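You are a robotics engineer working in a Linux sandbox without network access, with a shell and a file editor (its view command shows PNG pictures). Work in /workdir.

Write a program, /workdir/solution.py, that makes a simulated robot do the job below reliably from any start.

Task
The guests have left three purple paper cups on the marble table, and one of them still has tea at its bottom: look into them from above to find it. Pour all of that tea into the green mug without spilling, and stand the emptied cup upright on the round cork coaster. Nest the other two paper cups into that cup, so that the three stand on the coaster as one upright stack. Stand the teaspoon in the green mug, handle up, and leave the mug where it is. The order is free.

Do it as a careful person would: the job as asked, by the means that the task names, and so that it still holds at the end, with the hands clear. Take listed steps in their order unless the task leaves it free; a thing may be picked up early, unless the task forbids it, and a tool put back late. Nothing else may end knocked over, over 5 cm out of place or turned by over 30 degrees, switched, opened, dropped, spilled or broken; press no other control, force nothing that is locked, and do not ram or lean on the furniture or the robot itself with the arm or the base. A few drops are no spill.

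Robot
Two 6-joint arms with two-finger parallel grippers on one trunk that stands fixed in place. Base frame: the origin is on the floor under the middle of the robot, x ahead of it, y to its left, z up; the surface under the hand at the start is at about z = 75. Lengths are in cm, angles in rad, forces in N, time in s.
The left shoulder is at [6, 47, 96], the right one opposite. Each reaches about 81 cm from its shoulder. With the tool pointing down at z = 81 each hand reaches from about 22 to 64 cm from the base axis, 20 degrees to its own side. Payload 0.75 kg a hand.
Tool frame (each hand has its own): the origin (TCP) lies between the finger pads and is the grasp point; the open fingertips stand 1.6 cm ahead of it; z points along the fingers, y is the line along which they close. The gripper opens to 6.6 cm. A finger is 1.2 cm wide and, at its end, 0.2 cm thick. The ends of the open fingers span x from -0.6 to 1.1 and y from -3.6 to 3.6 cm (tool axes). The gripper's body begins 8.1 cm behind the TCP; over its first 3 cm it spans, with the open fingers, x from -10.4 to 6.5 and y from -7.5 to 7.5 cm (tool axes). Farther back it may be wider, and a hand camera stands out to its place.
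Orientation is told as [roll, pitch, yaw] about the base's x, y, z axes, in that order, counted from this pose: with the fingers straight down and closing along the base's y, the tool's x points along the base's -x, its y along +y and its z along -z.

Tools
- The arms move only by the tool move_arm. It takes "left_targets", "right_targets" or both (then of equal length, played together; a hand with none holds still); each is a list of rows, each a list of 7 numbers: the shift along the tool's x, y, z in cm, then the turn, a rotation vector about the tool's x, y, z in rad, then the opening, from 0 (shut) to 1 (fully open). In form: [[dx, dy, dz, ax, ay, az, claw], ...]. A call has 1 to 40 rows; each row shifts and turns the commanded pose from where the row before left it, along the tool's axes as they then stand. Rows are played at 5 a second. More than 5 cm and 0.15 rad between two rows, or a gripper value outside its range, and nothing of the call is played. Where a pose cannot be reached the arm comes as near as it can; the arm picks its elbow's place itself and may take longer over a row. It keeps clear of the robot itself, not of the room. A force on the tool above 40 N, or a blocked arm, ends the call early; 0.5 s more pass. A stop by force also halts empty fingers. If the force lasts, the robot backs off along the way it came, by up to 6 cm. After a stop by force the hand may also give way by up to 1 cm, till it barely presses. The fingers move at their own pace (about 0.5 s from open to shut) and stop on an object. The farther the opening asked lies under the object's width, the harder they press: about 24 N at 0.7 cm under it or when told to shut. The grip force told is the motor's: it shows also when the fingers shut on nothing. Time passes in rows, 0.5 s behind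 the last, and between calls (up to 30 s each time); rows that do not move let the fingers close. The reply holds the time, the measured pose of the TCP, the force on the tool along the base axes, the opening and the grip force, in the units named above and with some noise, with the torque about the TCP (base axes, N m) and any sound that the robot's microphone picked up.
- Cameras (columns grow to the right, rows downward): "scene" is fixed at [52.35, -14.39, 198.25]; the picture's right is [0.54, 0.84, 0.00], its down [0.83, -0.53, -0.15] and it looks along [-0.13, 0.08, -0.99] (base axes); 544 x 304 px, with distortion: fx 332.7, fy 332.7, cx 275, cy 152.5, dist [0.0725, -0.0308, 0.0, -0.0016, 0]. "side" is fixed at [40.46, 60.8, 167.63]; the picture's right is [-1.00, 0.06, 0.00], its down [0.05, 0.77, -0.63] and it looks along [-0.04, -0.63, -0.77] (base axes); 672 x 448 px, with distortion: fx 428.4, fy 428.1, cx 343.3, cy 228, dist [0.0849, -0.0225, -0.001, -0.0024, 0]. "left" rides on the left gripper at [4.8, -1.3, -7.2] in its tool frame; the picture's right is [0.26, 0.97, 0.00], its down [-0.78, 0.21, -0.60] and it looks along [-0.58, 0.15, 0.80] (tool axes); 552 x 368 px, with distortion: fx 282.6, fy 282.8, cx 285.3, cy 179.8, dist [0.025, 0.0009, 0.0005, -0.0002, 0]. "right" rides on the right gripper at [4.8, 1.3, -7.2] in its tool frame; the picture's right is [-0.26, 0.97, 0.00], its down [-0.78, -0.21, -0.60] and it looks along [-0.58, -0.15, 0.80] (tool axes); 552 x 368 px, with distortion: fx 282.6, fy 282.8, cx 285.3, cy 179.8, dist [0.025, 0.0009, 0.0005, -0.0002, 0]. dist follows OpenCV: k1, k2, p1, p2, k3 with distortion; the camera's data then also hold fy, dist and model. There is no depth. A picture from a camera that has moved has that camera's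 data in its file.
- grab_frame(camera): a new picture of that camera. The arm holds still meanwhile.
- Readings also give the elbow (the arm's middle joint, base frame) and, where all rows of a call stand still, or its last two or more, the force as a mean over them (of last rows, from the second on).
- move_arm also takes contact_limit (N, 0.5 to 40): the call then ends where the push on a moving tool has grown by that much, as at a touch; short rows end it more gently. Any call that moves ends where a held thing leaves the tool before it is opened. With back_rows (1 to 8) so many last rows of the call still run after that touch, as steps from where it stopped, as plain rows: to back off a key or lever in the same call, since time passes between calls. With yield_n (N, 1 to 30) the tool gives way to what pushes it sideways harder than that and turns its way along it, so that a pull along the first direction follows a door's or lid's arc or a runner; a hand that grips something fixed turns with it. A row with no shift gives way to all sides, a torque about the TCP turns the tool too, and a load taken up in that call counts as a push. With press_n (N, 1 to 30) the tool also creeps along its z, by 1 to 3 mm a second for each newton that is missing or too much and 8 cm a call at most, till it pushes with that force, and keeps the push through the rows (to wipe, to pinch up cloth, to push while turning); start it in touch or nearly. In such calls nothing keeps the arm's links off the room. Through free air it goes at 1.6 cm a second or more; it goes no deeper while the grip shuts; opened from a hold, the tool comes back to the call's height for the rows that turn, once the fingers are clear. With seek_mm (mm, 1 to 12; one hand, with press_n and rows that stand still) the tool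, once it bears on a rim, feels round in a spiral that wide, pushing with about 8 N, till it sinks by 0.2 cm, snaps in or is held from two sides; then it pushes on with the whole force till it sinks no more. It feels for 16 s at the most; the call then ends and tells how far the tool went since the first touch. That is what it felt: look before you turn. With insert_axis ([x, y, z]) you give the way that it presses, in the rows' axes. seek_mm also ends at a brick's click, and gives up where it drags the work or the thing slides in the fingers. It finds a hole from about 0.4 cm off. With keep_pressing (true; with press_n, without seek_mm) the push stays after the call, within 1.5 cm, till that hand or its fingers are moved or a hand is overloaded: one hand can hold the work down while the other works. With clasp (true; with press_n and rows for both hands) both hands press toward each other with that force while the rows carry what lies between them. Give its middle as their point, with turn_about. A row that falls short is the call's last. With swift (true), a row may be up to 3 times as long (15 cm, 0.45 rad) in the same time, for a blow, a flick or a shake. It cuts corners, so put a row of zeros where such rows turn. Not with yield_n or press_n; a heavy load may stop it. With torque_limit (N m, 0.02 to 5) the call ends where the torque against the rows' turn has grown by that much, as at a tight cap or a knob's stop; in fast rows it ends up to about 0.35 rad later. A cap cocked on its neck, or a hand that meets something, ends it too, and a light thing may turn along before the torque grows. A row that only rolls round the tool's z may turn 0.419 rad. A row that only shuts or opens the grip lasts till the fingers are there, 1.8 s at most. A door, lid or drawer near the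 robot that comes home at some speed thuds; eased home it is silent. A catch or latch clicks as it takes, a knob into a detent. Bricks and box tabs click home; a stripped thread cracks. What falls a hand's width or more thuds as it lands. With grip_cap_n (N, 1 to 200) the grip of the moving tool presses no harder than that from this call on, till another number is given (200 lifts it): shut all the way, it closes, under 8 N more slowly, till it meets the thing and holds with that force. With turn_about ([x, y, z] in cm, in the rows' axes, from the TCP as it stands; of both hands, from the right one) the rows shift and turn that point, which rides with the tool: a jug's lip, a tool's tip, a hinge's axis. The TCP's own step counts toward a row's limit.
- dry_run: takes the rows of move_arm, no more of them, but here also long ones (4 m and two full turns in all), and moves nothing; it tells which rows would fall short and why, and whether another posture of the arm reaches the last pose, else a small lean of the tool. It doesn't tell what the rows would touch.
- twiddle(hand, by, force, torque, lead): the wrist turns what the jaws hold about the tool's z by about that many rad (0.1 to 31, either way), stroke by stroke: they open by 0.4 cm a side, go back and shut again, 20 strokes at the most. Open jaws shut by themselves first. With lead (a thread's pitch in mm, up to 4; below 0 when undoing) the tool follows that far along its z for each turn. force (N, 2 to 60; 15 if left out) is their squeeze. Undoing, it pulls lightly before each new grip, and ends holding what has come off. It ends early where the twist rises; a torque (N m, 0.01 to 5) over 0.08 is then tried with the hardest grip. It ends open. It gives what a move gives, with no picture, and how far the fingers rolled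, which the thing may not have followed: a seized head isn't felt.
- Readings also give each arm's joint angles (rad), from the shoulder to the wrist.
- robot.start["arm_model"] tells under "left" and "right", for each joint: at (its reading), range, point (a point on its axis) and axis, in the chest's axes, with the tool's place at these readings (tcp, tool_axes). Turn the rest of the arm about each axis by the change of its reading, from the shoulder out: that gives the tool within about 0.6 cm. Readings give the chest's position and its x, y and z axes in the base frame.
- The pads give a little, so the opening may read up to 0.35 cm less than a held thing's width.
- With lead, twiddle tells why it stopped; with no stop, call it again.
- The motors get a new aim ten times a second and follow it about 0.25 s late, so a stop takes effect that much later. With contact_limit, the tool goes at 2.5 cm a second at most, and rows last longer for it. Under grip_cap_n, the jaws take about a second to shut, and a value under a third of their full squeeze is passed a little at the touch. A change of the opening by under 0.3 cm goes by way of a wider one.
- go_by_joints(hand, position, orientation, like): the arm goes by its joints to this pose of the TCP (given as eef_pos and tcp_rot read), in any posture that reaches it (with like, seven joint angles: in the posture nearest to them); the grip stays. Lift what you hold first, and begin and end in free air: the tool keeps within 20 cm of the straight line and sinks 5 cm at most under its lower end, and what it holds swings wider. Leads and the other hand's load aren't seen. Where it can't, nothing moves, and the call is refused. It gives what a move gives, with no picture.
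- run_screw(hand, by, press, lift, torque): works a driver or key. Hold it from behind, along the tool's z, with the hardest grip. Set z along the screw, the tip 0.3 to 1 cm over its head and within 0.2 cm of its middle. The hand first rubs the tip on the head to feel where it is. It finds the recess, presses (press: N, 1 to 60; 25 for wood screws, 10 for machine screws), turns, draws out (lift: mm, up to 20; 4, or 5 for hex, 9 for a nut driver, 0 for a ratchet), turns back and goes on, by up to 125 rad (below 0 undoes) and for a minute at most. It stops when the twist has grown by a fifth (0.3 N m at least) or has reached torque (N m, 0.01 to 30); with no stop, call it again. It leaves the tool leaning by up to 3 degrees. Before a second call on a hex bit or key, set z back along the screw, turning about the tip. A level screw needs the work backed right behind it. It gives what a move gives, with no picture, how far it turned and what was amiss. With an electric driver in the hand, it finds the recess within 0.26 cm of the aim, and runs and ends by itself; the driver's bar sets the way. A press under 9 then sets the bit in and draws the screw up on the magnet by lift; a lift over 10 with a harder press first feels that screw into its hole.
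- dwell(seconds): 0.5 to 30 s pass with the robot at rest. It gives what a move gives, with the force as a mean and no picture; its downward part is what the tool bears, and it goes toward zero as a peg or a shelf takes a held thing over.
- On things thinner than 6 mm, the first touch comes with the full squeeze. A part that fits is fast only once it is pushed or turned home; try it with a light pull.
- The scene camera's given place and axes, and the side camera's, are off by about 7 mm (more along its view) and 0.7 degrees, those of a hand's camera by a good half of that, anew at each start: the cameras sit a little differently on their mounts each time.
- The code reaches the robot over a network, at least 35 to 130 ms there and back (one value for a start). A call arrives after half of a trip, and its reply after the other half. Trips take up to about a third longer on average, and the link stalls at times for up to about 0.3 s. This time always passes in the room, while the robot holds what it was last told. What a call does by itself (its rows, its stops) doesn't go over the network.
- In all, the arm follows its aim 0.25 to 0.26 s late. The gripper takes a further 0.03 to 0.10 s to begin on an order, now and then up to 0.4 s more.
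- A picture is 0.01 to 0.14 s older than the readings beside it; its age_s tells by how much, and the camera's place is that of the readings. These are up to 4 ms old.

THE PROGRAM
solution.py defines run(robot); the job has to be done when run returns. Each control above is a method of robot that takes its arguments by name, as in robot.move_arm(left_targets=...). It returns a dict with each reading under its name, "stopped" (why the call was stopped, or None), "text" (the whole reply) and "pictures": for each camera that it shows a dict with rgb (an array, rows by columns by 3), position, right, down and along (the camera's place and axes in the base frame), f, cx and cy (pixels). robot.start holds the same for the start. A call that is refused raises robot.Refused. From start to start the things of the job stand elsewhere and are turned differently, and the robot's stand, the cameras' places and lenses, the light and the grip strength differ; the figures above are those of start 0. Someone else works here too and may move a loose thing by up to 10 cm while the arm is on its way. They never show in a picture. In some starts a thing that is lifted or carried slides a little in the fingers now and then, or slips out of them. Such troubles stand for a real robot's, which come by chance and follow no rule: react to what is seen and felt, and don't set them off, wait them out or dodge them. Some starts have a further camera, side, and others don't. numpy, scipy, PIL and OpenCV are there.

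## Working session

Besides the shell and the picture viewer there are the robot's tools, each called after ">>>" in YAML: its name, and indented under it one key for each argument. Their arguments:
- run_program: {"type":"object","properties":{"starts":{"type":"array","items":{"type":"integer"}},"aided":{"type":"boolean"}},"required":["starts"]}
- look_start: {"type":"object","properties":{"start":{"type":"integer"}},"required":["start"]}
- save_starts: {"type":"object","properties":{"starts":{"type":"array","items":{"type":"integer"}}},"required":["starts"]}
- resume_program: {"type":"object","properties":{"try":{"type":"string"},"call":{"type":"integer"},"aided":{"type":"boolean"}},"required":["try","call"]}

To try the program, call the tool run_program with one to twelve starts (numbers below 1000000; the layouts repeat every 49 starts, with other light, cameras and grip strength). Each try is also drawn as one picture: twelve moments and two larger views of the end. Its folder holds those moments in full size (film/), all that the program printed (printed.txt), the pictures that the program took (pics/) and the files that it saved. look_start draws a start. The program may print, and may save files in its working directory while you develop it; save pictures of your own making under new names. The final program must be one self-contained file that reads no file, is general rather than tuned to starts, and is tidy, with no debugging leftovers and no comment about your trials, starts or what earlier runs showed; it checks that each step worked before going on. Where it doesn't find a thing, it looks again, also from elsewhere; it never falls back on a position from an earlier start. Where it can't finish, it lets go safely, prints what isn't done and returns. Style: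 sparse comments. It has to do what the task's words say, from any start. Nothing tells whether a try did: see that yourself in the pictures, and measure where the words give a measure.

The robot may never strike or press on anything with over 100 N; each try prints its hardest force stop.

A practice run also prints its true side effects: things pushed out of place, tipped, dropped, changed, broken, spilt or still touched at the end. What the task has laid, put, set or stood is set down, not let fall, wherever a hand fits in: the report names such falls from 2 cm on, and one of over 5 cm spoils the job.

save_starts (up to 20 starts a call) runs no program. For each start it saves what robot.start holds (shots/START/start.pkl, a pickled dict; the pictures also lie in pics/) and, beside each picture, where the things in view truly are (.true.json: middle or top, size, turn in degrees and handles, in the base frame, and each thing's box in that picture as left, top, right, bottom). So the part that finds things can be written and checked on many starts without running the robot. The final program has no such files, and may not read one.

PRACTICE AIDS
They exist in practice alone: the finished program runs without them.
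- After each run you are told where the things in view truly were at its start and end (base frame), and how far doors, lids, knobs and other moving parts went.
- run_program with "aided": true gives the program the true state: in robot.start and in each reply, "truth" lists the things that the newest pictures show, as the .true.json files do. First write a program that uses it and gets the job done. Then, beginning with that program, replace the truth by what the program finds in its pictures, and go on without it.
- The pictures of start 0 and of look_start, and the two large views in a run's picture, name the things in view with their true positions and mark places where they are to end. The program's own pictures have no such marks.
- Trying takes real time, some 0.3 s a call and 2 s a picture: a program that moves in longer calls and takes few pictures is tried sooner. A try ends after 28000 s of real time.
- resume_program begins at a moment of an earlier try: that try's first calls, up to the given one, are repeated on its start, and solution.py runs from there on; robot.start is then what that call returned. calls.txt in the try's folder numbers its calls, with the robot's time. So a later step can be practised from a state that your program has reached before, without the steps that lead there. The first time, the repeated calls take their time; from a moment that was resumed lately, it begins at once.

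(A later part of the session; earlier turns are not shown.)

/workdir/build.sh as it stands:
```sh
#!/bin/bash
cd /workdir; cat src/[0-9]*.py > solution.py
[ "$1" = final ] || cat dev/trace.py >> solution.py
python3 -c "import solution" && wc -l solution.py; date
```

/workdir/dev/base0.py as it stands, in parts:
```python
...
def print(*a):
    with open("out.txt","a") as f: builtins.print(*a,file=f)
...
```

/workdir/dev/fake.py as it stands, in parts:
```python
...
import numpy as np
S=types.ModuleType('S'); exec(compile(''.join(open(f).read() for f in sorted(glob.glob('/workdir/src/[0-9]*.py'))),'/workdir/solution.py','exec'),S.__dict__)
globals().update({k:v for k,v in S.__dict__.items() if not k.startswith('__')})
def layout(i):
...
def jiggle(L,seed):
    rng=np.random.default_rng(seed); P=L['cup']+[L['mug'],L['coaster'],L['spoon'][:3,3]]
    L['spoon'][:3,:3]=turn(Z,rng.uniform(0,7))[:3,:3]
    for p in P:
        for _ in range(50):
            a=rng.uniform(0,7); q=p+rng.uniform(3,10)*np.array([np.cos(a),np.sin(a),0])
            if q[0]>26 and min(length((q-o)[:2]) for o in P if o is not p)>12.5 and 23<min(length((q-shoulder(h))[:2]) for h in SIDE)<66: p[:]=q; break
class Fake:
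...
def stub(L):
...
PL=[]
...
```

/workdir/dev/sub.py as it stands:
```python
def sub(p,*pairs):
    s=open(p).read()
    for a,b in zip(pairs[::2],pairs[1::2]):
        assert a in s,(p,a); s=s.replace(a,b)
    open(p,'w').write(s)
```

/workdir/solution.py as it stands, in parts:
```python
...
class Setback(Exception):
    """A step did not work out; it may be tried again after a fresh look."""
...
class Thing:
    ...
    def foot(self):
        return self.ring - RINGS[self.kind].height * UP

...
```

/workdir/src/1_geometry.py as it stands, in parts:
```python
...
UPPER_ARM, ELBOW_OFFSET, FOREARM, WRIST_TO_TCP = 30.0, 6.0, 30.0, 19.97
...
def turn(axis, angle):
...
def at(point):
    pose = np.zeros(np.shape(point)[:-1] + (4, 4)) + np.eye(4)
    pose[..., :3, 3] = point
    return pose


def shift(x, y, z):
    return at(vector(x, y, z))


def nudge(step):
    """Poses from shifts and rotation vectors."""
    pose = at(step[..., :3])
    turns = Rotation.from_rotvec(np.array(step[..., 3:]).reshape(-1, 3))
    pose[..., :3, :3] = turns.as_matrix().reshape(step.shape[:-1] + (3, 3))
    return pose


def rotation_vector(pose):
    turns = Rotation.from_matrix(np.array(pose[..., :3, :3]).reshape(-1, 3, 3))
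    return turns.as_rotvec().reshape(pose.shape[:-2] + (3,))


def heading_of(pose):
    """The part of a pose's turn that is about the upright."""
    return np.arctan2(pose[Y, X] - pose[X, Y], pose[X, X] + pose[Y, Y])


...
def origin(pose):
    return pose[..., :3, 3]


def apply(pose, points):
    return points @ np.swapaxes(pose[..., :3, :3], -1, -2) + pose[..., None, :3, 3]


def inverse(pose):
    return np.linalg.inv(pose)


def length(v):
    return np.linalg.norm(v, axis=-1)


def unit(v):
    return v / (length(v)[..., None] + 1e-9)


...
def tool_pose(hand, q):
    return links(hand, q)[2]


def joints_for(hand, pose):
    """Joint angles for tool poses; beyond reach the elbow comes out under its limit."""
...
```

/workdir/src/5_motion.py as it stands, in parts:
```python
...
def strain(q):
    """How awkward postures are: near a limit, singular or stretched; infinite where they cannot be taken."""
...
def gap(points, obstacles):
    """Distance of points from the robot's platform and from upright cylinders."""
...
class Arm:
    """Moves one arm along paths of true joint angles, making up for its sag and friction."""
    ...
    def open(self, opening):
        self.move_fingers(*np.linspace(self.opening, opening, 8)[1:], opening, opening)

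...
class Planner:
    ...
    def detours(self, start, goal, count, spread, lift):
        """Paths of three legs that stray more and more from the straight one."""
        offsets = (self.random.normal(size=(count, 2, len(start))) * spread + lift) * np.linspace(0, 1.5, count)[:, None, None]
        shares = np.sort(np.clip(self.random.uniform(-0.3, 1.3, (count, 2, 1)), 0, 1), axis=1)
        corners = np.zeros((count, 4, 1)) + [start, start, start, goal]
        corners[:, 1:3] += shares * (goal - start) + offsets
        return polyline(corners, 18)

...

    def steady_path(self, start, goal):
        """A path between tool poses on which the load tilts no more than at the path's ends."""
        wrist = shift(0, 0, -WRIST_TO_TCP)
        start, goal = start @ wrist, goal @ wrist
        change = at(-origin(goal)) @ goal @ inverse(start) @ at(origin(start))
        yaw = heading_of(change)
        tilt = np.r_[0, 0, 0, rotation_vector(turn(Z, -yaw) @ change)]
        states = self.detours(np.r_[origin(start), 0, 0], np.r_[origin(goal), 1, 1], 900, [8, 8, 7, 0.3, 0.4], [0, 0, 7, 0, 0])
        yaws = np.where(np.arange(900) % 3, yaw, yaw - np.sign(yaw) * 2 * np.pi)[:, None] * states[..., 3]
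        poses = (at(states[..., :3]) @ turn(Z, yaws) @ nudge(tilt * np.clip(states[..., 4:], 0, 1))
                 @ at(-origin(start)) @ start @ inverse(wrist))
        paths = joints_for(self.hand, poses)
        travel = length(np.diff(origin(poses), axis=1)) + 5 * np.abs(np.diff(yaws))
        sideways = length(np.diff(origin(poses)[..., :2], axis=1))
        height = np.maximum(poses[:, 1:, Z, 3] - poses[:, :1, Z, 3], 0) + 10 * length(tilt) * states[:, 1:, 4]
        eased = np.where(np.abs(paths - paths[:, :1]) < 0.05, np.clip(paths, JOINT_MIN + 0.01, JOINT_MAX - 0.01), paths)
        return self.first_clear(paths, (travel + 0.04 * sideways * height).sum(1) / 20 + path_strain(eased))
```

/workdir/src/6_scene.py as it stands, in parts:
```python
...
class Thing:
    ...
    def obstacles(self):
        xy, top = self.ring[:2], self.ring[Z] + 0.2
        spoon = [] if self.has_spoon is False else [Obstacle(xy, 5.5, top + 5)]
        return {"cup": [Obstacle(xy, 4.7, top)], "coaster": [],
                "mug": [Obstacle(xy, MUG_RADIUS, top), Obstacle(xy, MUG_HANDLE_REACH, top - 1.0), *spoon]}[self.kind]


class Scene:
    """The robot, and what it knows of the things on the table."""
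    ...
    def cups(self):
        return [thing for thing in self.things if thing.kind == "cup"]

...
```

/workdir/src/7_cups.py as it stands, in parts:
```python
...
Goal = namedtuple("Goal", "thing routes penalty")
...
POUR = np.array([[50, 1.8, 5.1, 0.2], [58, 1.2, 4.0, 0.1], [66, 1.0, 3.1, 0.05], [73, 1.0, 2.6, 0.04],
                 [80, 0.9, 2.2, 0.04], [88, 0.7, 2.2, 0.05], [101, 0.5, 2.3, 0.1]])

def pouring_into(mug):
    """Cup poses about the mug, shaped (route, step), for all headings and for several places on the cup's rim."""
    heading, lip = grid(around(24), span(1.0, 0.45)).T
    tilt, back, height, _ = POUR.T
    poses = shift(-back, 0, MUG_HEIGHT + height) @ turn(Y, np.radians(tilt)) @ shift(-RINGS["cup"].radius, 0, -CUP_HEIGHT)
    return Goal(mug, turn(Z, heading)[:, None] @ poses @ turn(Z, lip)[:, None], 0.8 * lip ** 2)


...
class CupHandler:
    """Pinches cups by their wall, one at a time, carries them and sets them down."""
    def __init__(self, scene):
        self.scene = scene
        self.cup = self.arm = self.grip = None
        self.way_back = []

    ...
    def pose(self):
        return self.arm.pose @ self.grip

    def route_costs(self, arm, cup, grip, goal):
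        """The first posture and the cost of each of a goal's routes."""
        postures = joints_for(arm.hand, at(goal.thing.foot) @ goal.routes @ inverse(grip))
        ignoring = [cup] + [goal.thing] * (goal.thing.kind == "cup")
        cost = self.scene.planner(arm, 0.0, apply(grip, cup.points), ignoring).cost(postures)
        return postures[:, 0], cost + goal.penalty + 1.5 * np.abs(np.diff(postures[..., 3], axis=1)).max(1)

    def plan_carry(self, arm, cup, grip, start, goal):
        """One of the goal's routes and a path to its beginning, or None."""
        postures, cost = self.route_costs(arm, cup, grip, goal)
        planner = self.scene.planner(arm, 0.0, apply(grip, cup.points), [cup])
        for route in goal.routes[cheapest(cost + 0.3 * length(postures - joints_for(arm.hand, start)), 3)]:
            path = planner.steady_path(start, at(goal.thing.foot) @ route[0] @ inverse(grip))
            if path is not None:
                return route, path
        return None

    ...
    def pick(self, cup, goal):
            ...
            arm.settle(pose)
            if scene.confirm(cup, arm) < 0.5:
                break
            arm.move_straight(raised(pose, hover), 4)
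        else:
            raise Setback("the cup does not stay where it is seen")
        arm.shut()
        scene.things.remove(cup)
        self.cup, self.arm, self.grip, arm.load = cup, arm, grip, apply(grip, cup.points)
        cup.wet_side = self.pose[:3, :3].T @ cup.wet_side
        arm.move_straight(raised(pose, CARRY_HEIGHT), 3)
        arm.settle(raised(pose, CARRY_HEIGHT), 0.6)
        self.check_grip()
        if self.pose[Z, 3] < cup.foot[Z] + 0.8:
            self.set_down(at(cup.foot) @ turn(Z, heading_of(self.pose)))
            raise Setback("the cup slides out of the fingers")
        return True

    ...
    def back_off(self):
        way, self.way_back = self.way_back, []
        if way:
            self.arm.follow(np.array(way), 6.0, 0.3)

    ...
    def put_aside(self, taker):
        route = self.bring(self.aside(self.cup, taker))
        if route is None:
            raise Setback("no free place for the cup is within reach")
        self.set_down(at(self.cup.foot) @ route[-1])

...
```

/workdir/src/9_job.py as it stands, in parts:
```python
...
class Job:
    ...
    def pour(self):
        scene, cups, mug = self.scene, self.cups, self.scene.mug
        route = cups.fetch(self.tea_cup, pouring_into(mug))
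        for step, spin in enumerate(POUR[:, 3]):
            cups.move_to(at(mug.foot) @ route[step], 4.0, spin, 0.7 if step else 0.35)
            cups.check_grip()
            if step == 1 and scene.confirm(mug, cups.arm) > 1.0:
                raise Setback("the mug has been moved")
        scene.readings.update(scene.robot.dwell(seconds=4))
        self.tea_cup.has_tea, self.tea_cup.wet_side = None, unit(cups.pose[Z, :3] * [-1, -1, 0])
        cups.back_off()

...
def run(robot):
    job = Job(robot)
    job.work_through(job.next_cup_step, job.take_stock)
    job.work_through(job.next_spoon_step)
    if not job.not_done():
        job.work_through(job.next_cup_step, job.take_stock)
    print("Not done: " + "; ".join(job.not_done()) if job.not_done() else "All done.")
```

```bash
cd /workdir && ls shots | tr '\n' ' '; cat > dev/t_carry.py <<'EOF'
import sys; sys.path.insert(0,'/workdir/dev')
from fake import *
class Done(Exception): pass
_fo=Arm.follow; J={}
def fo(s,path,*a,**k):
    j=J['j']
    if path is not None and j.cups.cup and j.cups.cup.has_tea and sys._getframe(1).f_code.co_name=='bring':
        C=tool_pose(s.hand,path)@j.cups.grip; low=apply(C,j.cups.cup.points)[...,2].min(1)-75; d=length(np.diff(origin(C@shift(0,0,8)),axis=0))
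        over=(gap(origin(C@shift(0,0,4))*[1,1,0]+[0,0,76],[o for t in j.scene.things for o in t.obstacles[:1]])<3)[1:]
        J['r'].append((low.max(),d.sum(),d[low[1:]>6.5].sum(),d[over].sum(),strain(path).max()))
    return _fo(s,path,*a,**k)
Arm.follow=fo
_in=Job.__init__
def ini(s,r): _in(s,r); J['j']=s
Job.__init__=ini
_fe=CupHandler.fetch
def fe(s,cup,goal):
    t=time.time(); route=_fe(s,cup,goal); J['t']=time.time()-t
    q=joints_for(s.arm.hand,at(goal.thing.foot)@route@inverse(s.grip)); i=np.argmin(np.abs(goal.routes-route).sum((1,2,3)))
    J['q']=(strain(q).max(),np.sqrt(goal.penalty[i]/0.8),np.abs(np.diff(q[:,3])).max()); raise Done
CupHandler.fetch=fe
Scene.calibrate=lambda s,a:None
R=[]
for i in map(int,sys.argv[1:]):
    L=layout(i%100); PL.clear(); i<100 or jiggle(L,i); stub(L); r=Fake(i%100); J['r']=[]
    try: OUT.clear(); run(r); print(i,OUT); continue
    except Done: pass
    x=np.array(J['r']); R.append(np.r_[x.max(0),J['q'],J['t']])
    print(i,' '.join(PL),'h%.0f l%.0f hi%.0f ov%.0f s%.1f|%.1f lip%.2f'%tuple(R[-1][:7]),end='; ')
R=np.array(R); print('\nmean h,len,high,over,strain,pourstrain,lip,q4,cpu',R.mean(0).round(2),'n high',(R[:,0]>7).sum(),'of',len(R))
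EOF
time python3 dev/t_carry.py $(ls shots | awk '$1<49' | sort -n)
```

```text
0 1 10 11 12 13 14 15 16 17 18 19 2 3 32 38 4 5 6 69 7 70 71 72 73 74 75 76 77 78 79 8 80 81 82 83 84 85 86 87 88 89 9 90 91 92 980 981 982 983 984 985 986 987 988 989 990 991 992 993 0 mu:r0 h6 l26 hi0 ov0 s0.0|0.0 lip0.00; 1 mu:l2 h10 l35 hi15 ov0 s0.0|0.0 lip0.45; 2 mu:l0 h17 l48 hi45 ov0 s0.0|0.0 lip0.00; 3 mu:l0 h19 l45 hi39 ov1 s0.1|0.0 lip0.00; 4 mu:l0 h17 l55 hi51 ov12 s0.2|0.0 lip0.00; 5 mu:l0 h6 l20 hi0 ov0 s0.3|0.3 lip0.45; 6 mu:r5 h6 l16 hi0 ov0 s0.0|0.0 lip0.00; 7 mu:r0 h8 l22 hi5 ov0 s0.0|0.0 lip0.00; 8 mu:l2 h14 l61 hi36 ov0 s0.5|0.5 lip0.45; 9 mu:- cu:l4 mu:r2 h8 l27 hi18 ov0 s0.1|0.0 lip0.00; 10 mu:r4 h6 l22 hi0 ov0 s0.0|0.0 lip0.00; 11 mu:l2 h8 l35 hi7 ov0 s0.0|0.0 lip0.45; 12 mu:l0 h11 l36 hi19 ov0 s0.0|0.0 lip0.45; 13 mu:r5 h6 l12 hi0 ov0 s0.0|0.0 lip0.00; 14 mu:r0 h12 l30 hi19 ov0 s0.0|0.1 lip0.45; 15 mu:l0 h7 l29 hi8 ov0 s0.1|0.1 lip0.90; 16 mu:l0 h17 l48 hi44 ov6 s0.1|0.0 lip0.00; 17 mu:l2 h12 l42 hi33 ov0 s0.0|0.0 lip0.45; 18 mu:r5 h12 l29 hi17 ov0 s0.0|0.0 lip0.00; 19 mu:r5 h6 l22 hi0 ov0 s0.1|0.0 lip0.00; 32 mu:r0 h6 l21 hi0 ov0 s0.0|0.0 lip0.00; 38 mu:l0 h17 l47 hi43 ov0 s0.0|0.0 lip0.00; 
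mean h,len,high,over,strain,pourstrain,lip,q4,cpu [10.42 33.11 18.12  0.87  0.08  0.05  0.18  0.19  0.98] n high 15 of 22
real	0m33.091s
user	0m31.794s
sys	0m1.423s
```

```bash
cd /workdir && cp -r src old/src_run071 && cat dev/sub.py && python3 - <<'EOF'
import sys; sys.path.insert(0,'dev')
from sub import sub
s=open('src/5_motion.py').read()
old=s[s.index('    def steady_path'):s.index('        paths = joints_for(self.hand, poses)\n        travel')]
new='''    def steady_path(self, start, goal, foot):
        """A path between tool poses on which the load tilts no more than at the path's ends, with its foot kept low."""
        change = at(-origin(goal)) @ goal @ inverse(start) @ at(origin(start))
        yaw = heading_of(change)
        tilt = np.r_[0, 0, 0, rotation_vector(turn(Z, -yaw) @ change)]
        pivots = at(np.array([(0, 0, -WRIST_TO_TCP), foot]))
        ends = [(np.r_[origin(start @ pivot), 0, 0], np.r_[origin(goal @ pivot), 1, 1]) for pivot in pivots]
        over_things = self.detours(*ends[0], 900, [8, 8, 7, 0.3, 0.4], [0, 0, 7, 0, 0])
        round_things = self.detours(*ends[1], 900, [12, 12, 0.5, 0.3, 0.3], [0, 0, 0.5, 0, -0.2])
        states = np.vstack([over_things, round_things])
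        yaws = np.where(np.arange(len(states)) % 3, yaw, yaw - np.sign(yaw) * 2 * np.pi)[:, None] * states[..., 3]
        poses = (at(states[..., :3]) @ turn(Z, yaws) @ nudge(tilt * np.clip(states[..., 4:], 0, 1))
                 @ at(-origin(start)) @ start @ np.repeat(inverse(pivots), 900, 0)[:, None])
'''
sub('src/5_motion.py',old,new)
sub('src/7_cups.py','route[0] @ inverse(grip))','route[0] @ inverse(grip), origin(grip))')
EOF
time python3 dev/t_carry.py $(ls shots | awk '$1<49' | sort -n)
```

```text
def sub(p,*pairs):
    s=open(p).read()
    for a,b in zip(pairs[::2],pairs[1::2]):
        assert a in s,(p,a); s=s.replace(a,b)
    open(p,'w').write(s)
0 mu:r0 h6 l15 hi0 ov0 s0.2|0.0 lip0.00; 1 mu:l2 h10 l35 hi15 ov0 s0.0|0.0 lip0.45; 2 mu:l0 h17 l48 hi45 ov0 s0.0|0.0 lip0.00; 3 mu:l0 h19 l45 hi39 ov1 s0.1|0.0 lip0.00; 4 mu:l0 h17 l55 hi51 ov12 s0.2|0.0 lip0.00; 5 mu:l0 h6 l18 hi0 ov0 s0.3|0.3 lip0.45; 6 mu:r5 h6 l16 hi0 ov0 s0.0|0.0 lip0.00; 7 mu:r0 h6 l17 hi0 ov0 s0.0|0.0 lip0.00; 8 mu:l2 h7 l46 hi4 ov0 s0.5|0.5 lip0.45; 9 mu:- cu:l4 mu:r2 h8 l27 hi18 ov0 s0.1|0.0 lip0.00; 10 mu:r4 h6 l21 hi0 ov0 s0.0|0.0 lip0.00; 11 mu:l2 h8 l35 hi7 ov0 s0.0|0.0 lip0.45; 12 mu:l0 h11 l36 hi19 ov0 s0.0|0.0 lip0.45; 13 mu:r5 h6 l12 hi0 ov0 s0.0|0.0 lip0.00; 14 mu:r0 h6 l25 hi0 ov0 s0.0|0.1 lip0.45; 15 mu:l0 h6 l28 hi0 ov0 s0.1|0.1 lip0.90; 16 mu:l0 h6 l42 hi0 ov0 s0.0|0.0 lip0.00; 17 mu:l2 h12 l42 hi33 ov0 s0.0|0.0 lip0.45; 18 mu:r5 h6 l22 hi0 ov0 s0.0|0.0 lip0.00; 19 mu:r5 h6 l22 hi0 ov0 s0.1|0.0 lip0.00; 32 mu:r0 h6 l21 hi0 ov0 s0.0|0.0 lip0.00; 38 mu:l0 h17 l47 hi43 ov0 s0.0|0.0 lip0.00; 
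mean h,len,high,over,strain,pourstrain,lip,q4,cpu [ 8.87 30.7  12.5   0.62  0.08  0.05  0.18  0.19  1.86] n high 9 of 22
real	0m55.340s
user	0m52.356s
sys	0m2.896s
```

```bash
cd /workdir && python3 - <<'EOF'
import sys; sys.path.insert(0,'dev')
from sub import sub
sub('src/5_motion.py','0.04 * sideways * height','0.2 * sideways * height')
EOF
python3 dev/t_carry.py 1 2 3 4 9 11 12 17 38; python3 - <<'EOF'
import sys; sys.path.insert(0,'/workdir/dev')
from fake import *
for i in (1,2,3,4,9,11,12,17,38):
    L=layout(i); print(i,L['cup'][0][:2],L['mug'][:2].round(),[c[:2] for c in L['cup'][1:]],L['spoon'][:2,3])
EOF
```

```text
1 mu:l2 h10 l35 hi15 ov0 s0.0|0.0 lip0.45; 2 mu:l0 h17 l48 hi45 ov0 s0.0|0.0 lip0.00; 3 mu:l0 h17 l50 hi46 ov0 s0.2|0.0 lip0.00; 4 mu:l0 h17 l55 hi51 ov12 s0.2|0.0 lip0.00; 9 mu:- cu:l4 mu:r2 h6 l13 hi0 ov0 s0.9|0.0 lip0.00; 11 mu:l2 h6 l37 hi0 ov0 s0.0|0.0 lip0.45; 12 mu:l0 h7 l55 hi14 ov0 s0.0|0.0 lip0.45; 17 mu:l2 h12 l42 hi33 ov0 s0.0|0.0 lip0.45; 38 mu:l0 h17 l47 hi43 ov0 s0.0|0.0 lip0.00; 
mean h,len,high,over,strain,pourstrain,lip,q4,cpu [1.208e+01 4.253e+01 2.749e+01 1.380e+00 1.600e-01 1.000e-02 2.000e-01
 2.200e-01 3.210e+00] n high 7 of 9
1 [38.3 18.8] [43. -1.] [array([61.3, 26.9]), array([46.4, 35.6])] [ 39.9 -43.9]
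2 [31.3 15.8] [35.  3.] [array([55.1, 31.1]), array([42.2, 45.7])] [ 29.8 -45.3]
3 [32.7 16.2] [37.  1.] [array([59.7, 28.1]), array([40.4, 50.9])] [ 39.4 -40.9]
4 [37.  17.7] [36. -2.] [array([58.3, 25. ]), array([38.7, 48.6])] [ 40.3 -32.6]
9 [46.4 11.2] [ 46. -15.] [array([66.4, 23.6]), array([51. , 48.1])] [ 40.8 -33.5]
11 [29.9 14. ] [46. -2.] [array([51.8, 26.8]), array([43.6, 46.6])] [ 28.  -39.1]
12 [42.  22.8] [49.  7.] [array([63.5, 38.8]), array([48., 61.])] [ 47.5 -43.8]
17 [37.9 20.6] [38. -6.] [array([60.2, 34.2]), array([45.2, 56.2])] [ 41.4 -40.4]
38 [32.  19.4] [33.  9.] [array([59.1, 28. ]), array([43.5, 42.4])] [ 33.6 -49.7]
```

```bash
cd /workdir && python3 - <<'EOF'
import sys; sys.path.insert(0,'dev')
from sub import sub
sub('src/7_cups.py','def pouring_into(mug):','def pouring_into(mug, cup):',
'''    return Goal(mug, turn(Z, heading)[:, None] @ poses @ turn(Z, lip)[:, None], 0.8 * lip ** 2)
''','''    routes = turn(Z, heading)[:, None] @ poses @ turn(Z, lip)[:, None]
    far_side = np.maximum(0.3 - unit(routes[:, 0, :2, 3]) @ unit((cup.foot - mug.foot)[:2]), 0)
    return Goal(mug, routes, 0.8 * lip ** 2 + 1.0 * far_side)
''')
sub('src/9_job.py','pouring_into(mug)','pouring_into(mug, self.tea_cup)')
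sub('dev/t_carry.py','layout(i%100); PL.clear(); i<100 or jiggle(L,i); stub(L); r=Fake(i%100)','layout(i%100); PL.clear(); i<100 or jiggle(L,i); stub(L); r=Fake(i%100); np.set_printoptions(suppress=True)')
EOF
(python3 dev/t_carry.py 0 1 2 3 4 5 6 7 8 9 10 11 12 13 14 15 16 17 18 19 32 38 > /tmp/a.txt &  python3 dev/t_carry.py $(seq 69 92) > /tmp/b.txt; wait); cat /tmp/a.txt /tmp/b.txt
```

```text
0 mu:r0 h6 l15 hi0 ov0 s0.2|0.0 lip0.00; 1 mu:l0 h6 l24 hi0 ov0 s0.0|0.0 lip1.06; 2 mu:l0 h7 l20 hi4 ov0 s0.0|0.2 lip0.50; 3 mu:l0 h7 l24 hi4 ov0 s0.0|0.0 lip0.80; 4 mu:l0 h6 l20 hi0 ov0 s0.0|0.0 lip0.45; 5 mu:l0 h6 l18 hi0 ov0 s0.4|0.3 lip0.45; 6 mu:r5 h6 l16 hi0 ov0 s0.0|0.0 lip0.00; 7 mu:r0 h6 l18 hi0 ov0 s0.0|0.0 lip0.00; 8 mu:l0 h7 l33 hi7 ov0 s0.7|0.7 lip1.24; 9 mu:- cu:l4 mu:r2 h6 l13 hi0 ov0 s0.9|0.0 lip0.00; 10 mu:r4 h6 l22 hi0 ov0 s0.0|0.0 lip0.00; 11 mu:r5 h6 l16 hi0 ov0 s0.0|0.0 lip0.00; 12 mu:l0 h7 l24 hi5 ov0 s0.1|0.1 lip0.68; 13 mu:r5 h6 l11 hi0 ov0 s0.1|0.0 lip0.00; 14 mu:r2 h6 l22 hi0 ov0 s0.4|0.0 lip0.46; 15 mu:l0 h6 l28 hi0 ov0 s0.1|0.1 lip1.03; 16 mu:l0 h7 l19 hi4 ov0 s0.0|0.0 lip0.45; 17 mu:l0 h6 l27 hi0 ov0 s0.1|0.3 lip0.92; 18 mu:r5 h6 l28 hi0 ov0 s0.0|0.0 lip0.00; 19 mu:r5 h6 l22 hi0 ov0 s0.1|0.0 lip0.00; 32 mu:r0 h6 l21 hi0 ov0 s0.0|0.0 lip0.00; 38 mu:l0 h7 l19 hi5 ov0 s0.0|0.2 lip0.45; 
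mean h,len,high,over,strain,pourstrain,lip,q4,cpu [ 6.25 20.8   1.28  0.    0.14  0.09  0.39  0.17  1.49] n high 6 of 22
69 mu:l0 h6 l20 hi0 ov0 s0.0|0.0 lip0.45; 70 mu:r0 h6 l19 hi0 ov0 s0.0|0.0 lip0.00; 71 mu:r5 h6 l18 hi0 ov0 s0.0|0.0 lip0.00; 72 mu:l0 h6 l20 hi0 ov0 s0.0|0.0 lip0.45; 73 mu:l0 h6 l17 hi0 ov0 s0.0|0.0 lip0.45; 74 mu:l0 h6 l23 hi0 ov0 s0.2|0.2 lip0.59; 75 mu:l0 h6 l24 hi0 ov0 s0.1|0.0 lip0.79; 76 mu:l2 h17 l52 hi48 ov11 s0.5|0.1 lip1.35; 77 mu:r4 h6 l42 hi0 ov0 s0.0|0.0 lip0.00; 78 mu:l0 h7 l23 hi6 ov0 s0.0|0.0 lip1.05; 79 mu:r4 h6 l14 hi0 ov0 s0.0|0.0 lip0.00; 80 mu:l0 h7 l27 hi5 ov0 s0.0|0.0 lip0.93; 81 mu:r0 h6 l21 hi0 ov0 s0.0|0.0 lip0.00; 82 mu:r2 h6 l19 hi0 ov0 s0.1|0.0 lip0.00; 83 mu:l5 h7 l37 hi3 ov0 s0.3|0.3 lip0.88; 84 mu:l0 h6 l27 hi0 ov0 s0.0|0.0 lip0.70; 85 mu:r4 h6 l16 hi0 ov0 s0.0|0.0 lip0.00; 86 mu:l0 h6 l24 hi0 ov0 s0.0|0.1 lip1.10; 87 mu:l0 h7 l19 hi5 ov0 s0.0|0.2 lip0.45; 88 mu:r2 h6 l9 hi0 ov0 s0.2|0.0 lip0.45; 89 mu:r0 h6 l20 hi0 ov0 s0.0|0.0 lip0.00; 90 mu:r2 h6 l14 hi0 ov0 s0.0|0.0 lip0.45; 91 mu:l0 h7 l22 hi4 ov0 s0.0|0.0 lip0.68; 92 mu:r4 h6 l16 hi0 ov0 s0.0|0.0 lip0.00; 
mean h,len,high,over,strain,pourstrain,lip,q4,cpu [ 6.6  22.63  2.98  0.47  0.06  0.04  0.45  0.18  1.53] n high 5 of 24
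```

```bash
cd /workdir && sed -i 's/np.sqrt(goal.penalty\[i\]\/0.8)/abs(span(1.0,0.45)[i%5])/' dev/t_carry.py && ls runs | awk -F'start' '{ if ($2%49==15) printf "%s ", $0 }'; echo; for r in $(ls -d runs/*start3053); do [ -f $r/out.txt ] && (echo $r; sed -n '/> pour/,/> stand_on/p' $r/out.txt | grep -E "plan|in hand" | cut -c1-150); done; diff <(grep -A14 "^POUR" old/solution_run055.py) <(grep -A14 "^POUR" old/run070.py); diff <(grep -A14 "def pour(" runs/057_start3053/solution.py) <(grep -A14 "def pour(" old/run070.py)
```

```text
010_start15 015_start64 016_start113 057_start3053 058_start3053 059_start3053 
runs/058_start3053
 44    94     plan ('left', 'lean -0.00')
 53   110     in hand: pinch [-4.27 -0.25 13.85] turned [-0.1 -0.2 0.0] tilt 0.1 true 0 err [-0.13 -0.73 -0.01] open 0.14 32.7
 56   117     in hand: pinch [-4.29 -0.25 13.88] turned [-0.1 -0.5 1.6] tilt 49.9 true 50 err [-0.51 -0.71 -0.03] open 0.14 32.4
 66   121     in hand: pinch [-4.23 -0.25 13.87] turned [-0.3 -0.2 -0.1] tilt 49.7 true 50 err [-0.56 -0.70 -0.06] open 0.14 33.0
 72   124    in hand: pinch [-4.22 -0.25 13.90] turned [-0.1 -0.1 -0.3] tilt 49.8 true 50 err [-0.59 -0.73 0.00] open 0.14 32.7
 75   128    in hand: pinch [-4.20 -0.25 13.93] turned [0.0 -0.2 0.4] tilt 57.9 true 58 err [-0.55 -0.70 -0.03] open 0.14 33.4
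 82   135    in hand: pinch [-4.22 -0.25 13.88] turned [-0.2 0.0 -0.1] tilt 66.2 true 67 err [-0.59 -0.73 -0.02] open 0.14 32.8
 84   139    in hand: pinch [-4.22 -0.25 13.86] turned [-0.4 0.1 -0.4] tilt 72.6 true 73 err [-0.56 -0.71 -0.07] open 0.14 33.0
 86   144    in hand: pinch [-4.26 -0.25 13.97] turned [0.3 -0.0 -0.5] tilt 80.1 true 81 err [-0.43 -0.76 -0.05] open 0.11 32.7
 88   148    in hand: pinch [-4.23 -0.25 13.96] turned [-0.0 0.1 0.2] tilt 88.2 true 89 err [-0.46 -0.72 -0.07] open 0.07 32.6
 90   152    in hand: pinch [-4.26 -0.25 13.95] turned [-0.1 0.3 0.4] tilt 101.3 true 102 err [-0.36 -0.67 -0.04] open 0.07 33.3
```

```bash
cd /workdir && (python3 dev/t_carry.py 0 1 2 3 4 5 6 7 8 9 10 11 12 13 14 15 16 17 18 19 > /tmp/a.txt &  python3 dev/t_carry.py $(seq 69 92) > /tmp/b.txt; wait); cat /tmp/a.txt /tmp/b.txt | tr ';' '\n' | grep -E "lip0.90|h1[0-9]" | tr '\n' ';'; echo; echo OLD; mkdir -p /tmp/o/dev && sed 's#/workdir/src/#/workdir/old/src_run071/#' dev/fake.py > /tmp/o/dev/fake.py && sed 's#/workdir/dev#/tmp/o/dev#' dev/t_carry.py > /tmp/o/dev/t_carry.py && python3 /tmp/o/dev/t_carry.py $(seq 69 92) | tr ';' '\n' | grep -E "lip0.90|mean"
```

```text
 1 mu:l0 h6 l24 hi0 ov0 s0.0|0.0 lip0.90; 8 mu:l0 h7 l33 hi7 ov0 s0.7|0.7 lip0.90; 15 mu:l0 h6 l28 hi0 ov0 s0.1|0.1 lip0.90; 17 mu:l0 h6 l27 hi0 ov0 s0.1|0.3 lip0.90; 76 mu:l2 h17 l52 hi48 ov11 s0.5|0.1 lip0.45; 78 mu:l0 h7 l23 hi6 ov0 s0.0|0.0 lip0.90; 86 mu:l0 h6 l24 hi0 ov0 s0.0|0.1 lip0.90;
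OLD
 78 mu:l0 h7 l23 hi6 ov0 s0.0|0.0 lip0.90
mean h,len,high,over,strain,pourstrain,lip,q4,cpu [10.81 34.21 21.41  1.99  0.06  0.03  0.15  0.21  0.95] n high 18 of 24
```

```bash
cd /workdir && python3 - <<'EOF'
import sys; sys.path.insert(0,'dev')
from sub import sub
sub('src/7_cups.py','0.8 * lip ** 2 + 1.0 * far_side','0.8 * lip ** 2 + far_side',
'''        self.cup = self.arm = self.grip = None
''','''        self.cup = self.arm = self.grip = self.first_grip = None
''',
'''        return self.arm.pose @ self.grip

''','''        return self.arm.pose @ self.grip

    @property
    def tea_at_risk(self):
        """Whether a cup with tea in it has slid so far that little more than its rim is held."""
        return self.cup.has_tea and inverse(self.grip)[Z, 3] > inverse(self.first_grip)[Z, 3] + 1.1

''',
'''        self.cup, self.arm, self.grip, arm.load = cup, arm, grip, apply(grip, cup.points)
''','''        self.cup, self.arm, arm.load = cup, arm, apply(grip, cup.points)
        self.grip = self.first_grip = grip
''',
'if self.pose[Z, 3] < cup.foot[Z] + 0.8:','if self.tea_at_risk or self.pose[Z, 3] < cup.foot[Z] + 0.8:')
sub('src/9_job.py','''        for step, spin in enumerate(POUR[:, 3]):
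''','''        for step, spin in enumerate(POUR[:, 3]):
            if step < 3 and cups.tea_at_risk:
                cups.back_off()
                cups.put_aside(cups.arm)
                raise Setback("the cup slides out of the fingers")
''')
EOF
./build.sh && cat >> solution.py <<'EOF'
_NOSIDE=lambda st:False
_ncs=Job.next_cup_step
def _n2(s):
    r=_ncs(s); return None if r==s.nest_one else r
Job.next_cup_step=_n2; Job.next_spoon_step=lambda s:None
EOF
```

```text
1928 solution.py
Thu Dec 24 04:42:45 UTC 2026
```

>>> run_program:
  starts: [46,5103,130,3065,2021,1,8,17,86]
  aided: true

```text
start 46: the program ran to its end; ended at 222 s after 123 calls; force stops 0; side effects: none; picture: runs/073_start46/film.png
truly, at the start (base frame, cm): used paper cup middle [35.8, 15.3, 82.7], turned -120.0 degrees; mug middle [34.4, -0.4, 79.7], turned -101.0 degrees; coaster top [31.5, 32.7, 75.6], turned 66.0 degrees; used paper cup middle [59.8, 26.5, 82.7], turned 87.0 degrees; used paper cup middle [44.5, 46.3, 82.7], turned -6.0 degrees; cup far top [59.8, 26.5, 75.9], turned 87.0 degrees; teaspoon middle [39.5, -41.3, 75.7], turned -116.0 degrees; mug green top [34.8, 1.4, 75.7], turned -101.0 degrees; coaster middle [31.5, 32.7, 75.3], turned 66.0 degrees
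truly, at the end (base frame, cm): used paper cup middle [31.5, 32.3, 83.3], turned -101.0 degrees; mug middle [34.4, -0.4, 79.7], turned -101.0 degrees; coaster top [31.5, 32.7, 75.6], turned 66.0 degrees; used paper cup middle [59.8, 26.5, 82.7], turned 87.0 degrees; cup near top [31.5, 32.3, 76.5], turned -101.0 degrees; used paper cup middle [44.5, 46.3, 82.7], turned -6.0 degrees; cup far top [59.8, 26.5, 75.9], turned 87.0 degrees; teaspoon middle [39.5, -41.3, 75.7], turned -116.0 degrees; mug green top [34.8, 1.4, 75.7], turned -101.0 degrees; coaster middle [31.5, 32.7, 75.3], turned 66.0 degrees
Setback: the cup slides out of the fingers
Not done: nesting the other two cups; standing the teaspoon in the mug

start 5103: the program ran to its end; ended at 216 s after 117 calls; force stops 0; side effects: none; picture: runs/073_start5103/film.png
truly, at the start (base frame, cm): used paper cup middle [40.9, -5.0, 82.7], turned 65.0 degrees; mug middle [29.2, -25.9, 79.7], turned -139.0 degrees; coaster top [30.4, 15.8, 75.6], turned 31.0 degrees; used paper cup middle [54.0, 11.2, 82.7], turned 115.0 degrees; used paper cup middle [49.4, 30.0, 82.7], turned 5.0 degrees; cup far top [54.0, 11.2, 75.9], turned 115.0 degrees; teaspoon middle [35.3, -54.6, 75.7], turned -48.0 degrees; mug green top [30.6, -24.7, 75.7], turned -139.0 degrees; coaster middle [30.4, 15.8, 75.3], turned 31.0 degrees
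truly, at the end (base frame, cm): used paper cup middle [30.4, 15.8, 83.3], turned 76.0 degrees; mug middle [29.2, -25.9, 79.7], turned -139.0 degrees; coaster top [30.5, 15.8, 75.6], turned 30.0 degrees; used paper cup middle [54.0, 11.2, 82.7], turned 115.0 degrees; cup near top [30.4, 15.8, 76.5], turned 76.0 degrees; used paper cup middle [49.4, 30.0, 82.7], turned 5.0 degrees; cup far top [54.0, 11.2, 75.9], turned 115.0 degrees; teaspoon middle [35.3, -54.6, 75.7], turned -48.0 degrees; mug green top [30.6, -24.7, 75.7], turned -139.0 degrees
Not done: nesting the other two cups; standing the teaspoon in the mug

start 130: the program ran to its end; ended at 272 s after 146 calls; force stops 0; side effects: none; picture: runs/073_start130/film.png
truly, at the start (base frame, cm): used paper cup middle [31.8, 1.8, 82.7], turned -76.0 degrees; mug middle [41.8, -19.9, 79.7], turned 42.0 degrees; coaster top [42.2, 18.6, 75.6], turned 177.0 degrees; used paper cup middle [56.1, 9.4, 82.7], turned 42.0 degrees; used paper cup middle [34.4, 31.5, 82.7], turned 12.0 degrees; cup far top [56.1, 9.4, 75.9], turned 42.0 degrees; teaspoon middle [27.7, -50.8, 75.7], turned -12.0 degrees; mug green top [40.5, -21.1, 75.7], turned 42.0 degrees; coaster middle [42.2, 18.6, 75.3], turned 177.0 degrees
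truly, at the end (base frame, cm): used paper cup middle [42.0, 18.7, 83.3], turned -37.0 degrees; mug middle [41.8, -19.9, 79.7], turned 42.0 degrees; coaster top [42.2, 18.6, 75.6], turned 177.0 degrees; used paper cup middle [56.1, 9.4, 82.7], turned 42.0 degrees; cup near top [42.0, 18.7, 76.5], turned -37.0 degrees; used paper cup middle [34.4, 31.5, 82.7], turned 12.0 degrees; cup far top [56.1, 9.4, 75.9], turned 42.0 degrees; teaspoon middle [27.7, -50.8, 75.7], turned -12.0 degrees; mug green top [40.5, -21.1, 75.7], turned 42.0 degrees
Setback: the cup slides out of the fingers
Not done: nesting the other two cups; standing the teaspoon in the mug

start 3065: the program ran to its end; ended at 219 s after 117 calls; force stops 0; side effects: none; picture: runs/073_start3065/film.png
truly, at the start (base frame, cm): used paper cup middle [31.0, 9.5, 82.7], turned 68.0 degrees; mug middle [45.6, -4.4, 79.7], turned -42.0 degrees; coaster top [28.3, 25.6, 75.6], turned -64.0 degrees; used paper cup middle [52.0, 11.4, 82.7], turned 104.0 degrees; cup near top [31.0, 9.5, 75.9], turned 68.0 degrees; used paper cup middle [42.9, 36.9, 82.7], turned -57.0 degrees; cup far top [52.0, 11.4, 75.9], turned 104.0 degrees; teaspoon middle [39.0, -41.1, 75.7], turned 25.0 degrees; mug green top [44.3, -3.2, 75.7], turned -42.0 degrees; coaster middle [28.3, 25.6, 75.3], turned -64.0 degrees
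truly, at the end (base frame, cm): used paper cup middle [28.3, 25.5, 83.3], turned 79.0 degrees; mug middle [45.6, -4.4, 79.7], turned -42.0 degrees; coaster top [28.3, 25.6, 75.6], turned -64.0 degrees; used paper cup middle [52.0, 11.4, 82.7], turned 104.0 degrees; cup near top [28.3, 25.5, 76.5], turned 79.0 degrees; used paper cup middle [42.9, 36.9, 82.7], turned -57.0 degrees; cup far top [52.0, 11.4, 75.9], turned 104.0 degrees; teaspoon middle [39.0, -41.1, 75.7], turned 25.0 degrees; mug green top [44.3, -3.2, 75.7], turned -42.0 degrees
Not done: nesting the other two cups; standing the teaspoon in the mug

start 2021: the program ran to its end; ended at 179 s after 92 calls; force stops 0; side effects: none; picture: runs/073_start2021/film.png
truly, at the start (base frame, cm): used paper cup middle [42.0, 22.8, 82.7], turned -87.0 degrees; mug middle [50.1, 8.8, 79.7], turned 61.0 degrees; coaster top [43.1, 43.3, 75.6], turned -128.0 degrees; used paper cup middle [63.5, 38.8, 82.7], turned 28.0 degrees; used paper cup middle [48.0, 61.0, 82.7], turned -30.0 degrees; cup far top [63.5, 38.8, 75.9], turned 28.0 degrees; teaspoon middle [47.5, -43.8, 75.7], turned -4.0 degrees; mug green top [49.2, 7.2, 75.7], turned 61.0 degrees; coaster middle [43.1, 43.3, 75.3], turned -128.0 degrees
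truly, at the end (base frame, cm): used paper cup middle [43.0, 43.5, 83.3], turned -56.0 degrees; mug middle [50.1, 8.8, 79.7], turned 61.0 degrees; coaster top [43.1, 43.3, 75.6], turned -128.0 degrees; used paper cup middle [63.5, 38.8, 82.7], turned 28.0 degrees; cup near top [43.0, 43.5, 76.5], turned -56.0 degrees; used paper cup middle [48.0, 61.0, 82.7], turned -30.0 degrees; cup far top [63.5, 38.8, 75.9], turned 28.0 degrees; teaspoon middle [47.5, -43.8, 75.7], turned -4.0 degrees; mug green top [49.2, 7.2, 75.7], turned 61.0 degrees; coaster middle [43.1, 43.3, 75.3], turned -128.0 degrees
Not done: nesting the other two cups; standing the teaspoon in the mug

start 1: the program ran to its end; ended at 187 s after 93 calls; force stops 0; side effects: none; picture: runs/073_start1/film.png
truly, at the start (base frame, cm): used paper cup middle [38.3, 18.8, 82.7], turned -175.0 degrees; mug middle [43.9, -2.6, 79.7], turned -53.0 degrees; coaster top [33.2, 43.0, 75.6], turned 83.0 degrees; used paper cup middle [61.3, 26.9, 82.7], turned 66.0 degrees; used paper cup middle [46.4, 35.6, 82.7], turned 70.0 degrees; cup far top [61.3, 26.9, 75.9], turned 66.0 degrees; teaspoon middle [39.9, -43.9, 75.7], turned 145.0 degrees; mug green top [42.8, -1.2, 75.7], turned -53.0 degrees; coaster middle [33.2, 43.0, 75.3], turned 83.0 degrees
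truly, at the end (base frame, cm): used paper cup middle [33.1, 43.1, 83.3], turned -147.0 degrees; mug middle [43.9, -2.6, 79.7], turned -53.0 degrees; coaster top [33.2, 43.0, 75.6], turned 83.0 degrees; used paper cup middle [61.3, 26.9, 82.7], turned 66.0 degrees; cup near top [33.1, 43.1, 76.5], turned -147.0 degrees; used paper cup middle [46.4, 35.6, 82.7], turned 70.0 degrees; cup far top [61.3, 26.9, 75.9], turned 66.0 degrees; teaspoon middle [39.9, -43.9, 75.7], turned 145.0 degrees; mug green top [42.8, -1.2, 75.7], turned -53.0 degrees; coaster middle [33.2, 43.0, 75.3], turned 83.0 degrees
Not done: nesting the other two cups; standing the teaspoon in the mug

start 8: the program ran to its end; ended at 177 s after 93 calls; force stops 0; side effects: none; picture: runs/073_start8/film.png
truly, at the start (base frame, cm): used paper cup middle [42.3, 22.5, 82.7], turned -69.0 degrees; mug middle [49.6, -4.1, 79.7], turned -81.0 degrees; coaster top [51.6, 39.3, 75.6], turned -97.0 degrees; used paper cup middle [66.3, 28.1, 82.7], turned 149.0 degrees; cup near top [42.3, 22.5, 75.9], turned -69.0 degrees; used paper cup middle [54.7, 52.8, 82.7], turned 125.0 degrees; cup far top [66.3, 28.1, 75.9], turned 149.0 degrees; teaspoon middle [55.1, -42.2, 75.7], turned -52.0 degrees; mug green top [49.3, -2.3, 75.7], turned -81.0 degrees; coaster middle [51.6, 39.3, 75.3], turned -97.0 degrees
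truly, at the end (base frame, cm): used paper cup middle [51.5, 39.4, 83.3], turned -54.0 degrees; mug middle [49.6, -4.1, 79.7], turned -81.0 degrees; coaster top [51.6, 39.3, 75.6], turned -97.0 degrees; used paper cup middle [66.3, 28.1, 82.7], turned 149.0 degrees; cup near top [51.5, 39.4, 76.5], turned -54.0 degrees; used paper cup middle [54.7, 52.8, 82.7], turned 125.0 degrees; cup far top [66.3, 28.1, 75.9], turned 149.0 degrees; teaspoon middle [55.1, -42.2, 75.7], turned -52.0 degrees; mug green top [49.3, -2.3, 75.7], turned -81.0 degrees
Not done: nesting the other two cups; standing the teaspoon in the mug

start 17: the program ran to its end; ended at 189 s after 94 calls; force stops 0; side effects: none; picture: runs/073_start17/film.png
truly, at the start (base frame, cm): used paper cup middle [37.9, 20.6, 82.7], turned 35.0 degrees; mug middle [39.2, -5.0, 79.7], turned 27.0 degrees; coaster top [33.7, 37.2, 75.6], turned 158.0 degrees; used paper cup middle [60.2, 34.2, 82.7], turned 22.0 degrees; used paper cup middle [45.2, 56.2, 82.7], turned -179.0 degrees; teaspoon middle [41.4, -40.4, 75.7], turned 176.0 degrees; mug green top [37.6, -5.8, 75.7], turned 27.0 degrees; coaster middle [33.7, 37.2, 75.3], turned 158.0 degrees
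truly, at the end (base frame, cm): used paper cup middle [33.8, 37.3, 83.3], turned 49.0 degrees; mug middle [39.2, -5.0, 79.7], turned 28.0 degrees; coaster top [33.7, 37.2, 75.6], turned 158.0 degrees; used paper cup middle [60.2, 34.2, 82.7], turned 22.0 degrees; cup near top [33.8, 37.3, 76.5], turned 49.0 degrees; used paper cup middle [45.2, 56.2, 82.7], turned -179.0 degrees; cup far top [60.2, 34.2, 75.9], turned 22.0 degrees; teaspoon middle [41.4, -40.4, 75.7], turned 176.0 degrees; mug green top [37.6, -5.8, 75.7], turned 28.0 degrees; coaster middle [33.7, 37.2, 75.3], turned 158.0 degrees
Not done: nesting the other two cups; standing the teaspoon in the mug

start 86: the program ran to its end; ended at 170 s after 90 calls; force stops 0; side effects: none; picture: runs/073_start86/film.png
truly, at the start (base frame, cm): used paper cup middle [36.0, 15.1, 82.7], turned -15.0 degrees; mug middle [39.8, -1.1, 79.7], turned 138.0 degrees; coaster top [35.0, 31.2, 75.6], turned 88.0 degrees; used paper cup middle [60.0, 27.9, 82.7], turned -67.0 degrees; cup near top [36.0, 15.1, 75.9], turned -15.0 degrees; used paper cup middle [42.8, 49.8, 82.7], turned 127.0 degrees; cup far top [60.0, 27.9, 75.9], turned -67.0 degrees; teaspoon middle [37.6, -37.6, 75.7], turned -42.0 degrees; mug green top [41.1, -2.3, 75.7], turned 138.0 degrees; coaster middle [35.0, 31.2, 75.3], turned 88.0 degrees
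truly, at the end (base frame, cm): used paper cup middle [35.0, 31.3, 83.3], turned 0.0 degrees; mug middle [39.8, -1.1, 79.7], turned 138.0 degrees; coaster top [35.0, 31.2, 75.6], turned 88.0 degrees; used paper cup middle [60.0, 27.9, 82.7], turned -67.0 degrees; cup near top [35.0, 31.3, 76.5], turned 0.0 degrees; used paper cup middle [42.8, 49.8, 82.7], turned 127.0 degrees; cup far top [60.0, 27.9, 75.9], turned -67.0 degrees; teaspoon middle [37.6, -37.6, 75.7], turned -42.0 degrees; mug green top [41.1, -2.3, 75.7], turned 138.0 degrees; coaster middle [35.0, 31.2, 75.3], turned 88.0 degrees
Not done: nesting the other two cups; standing the teaspoon in the mug
```

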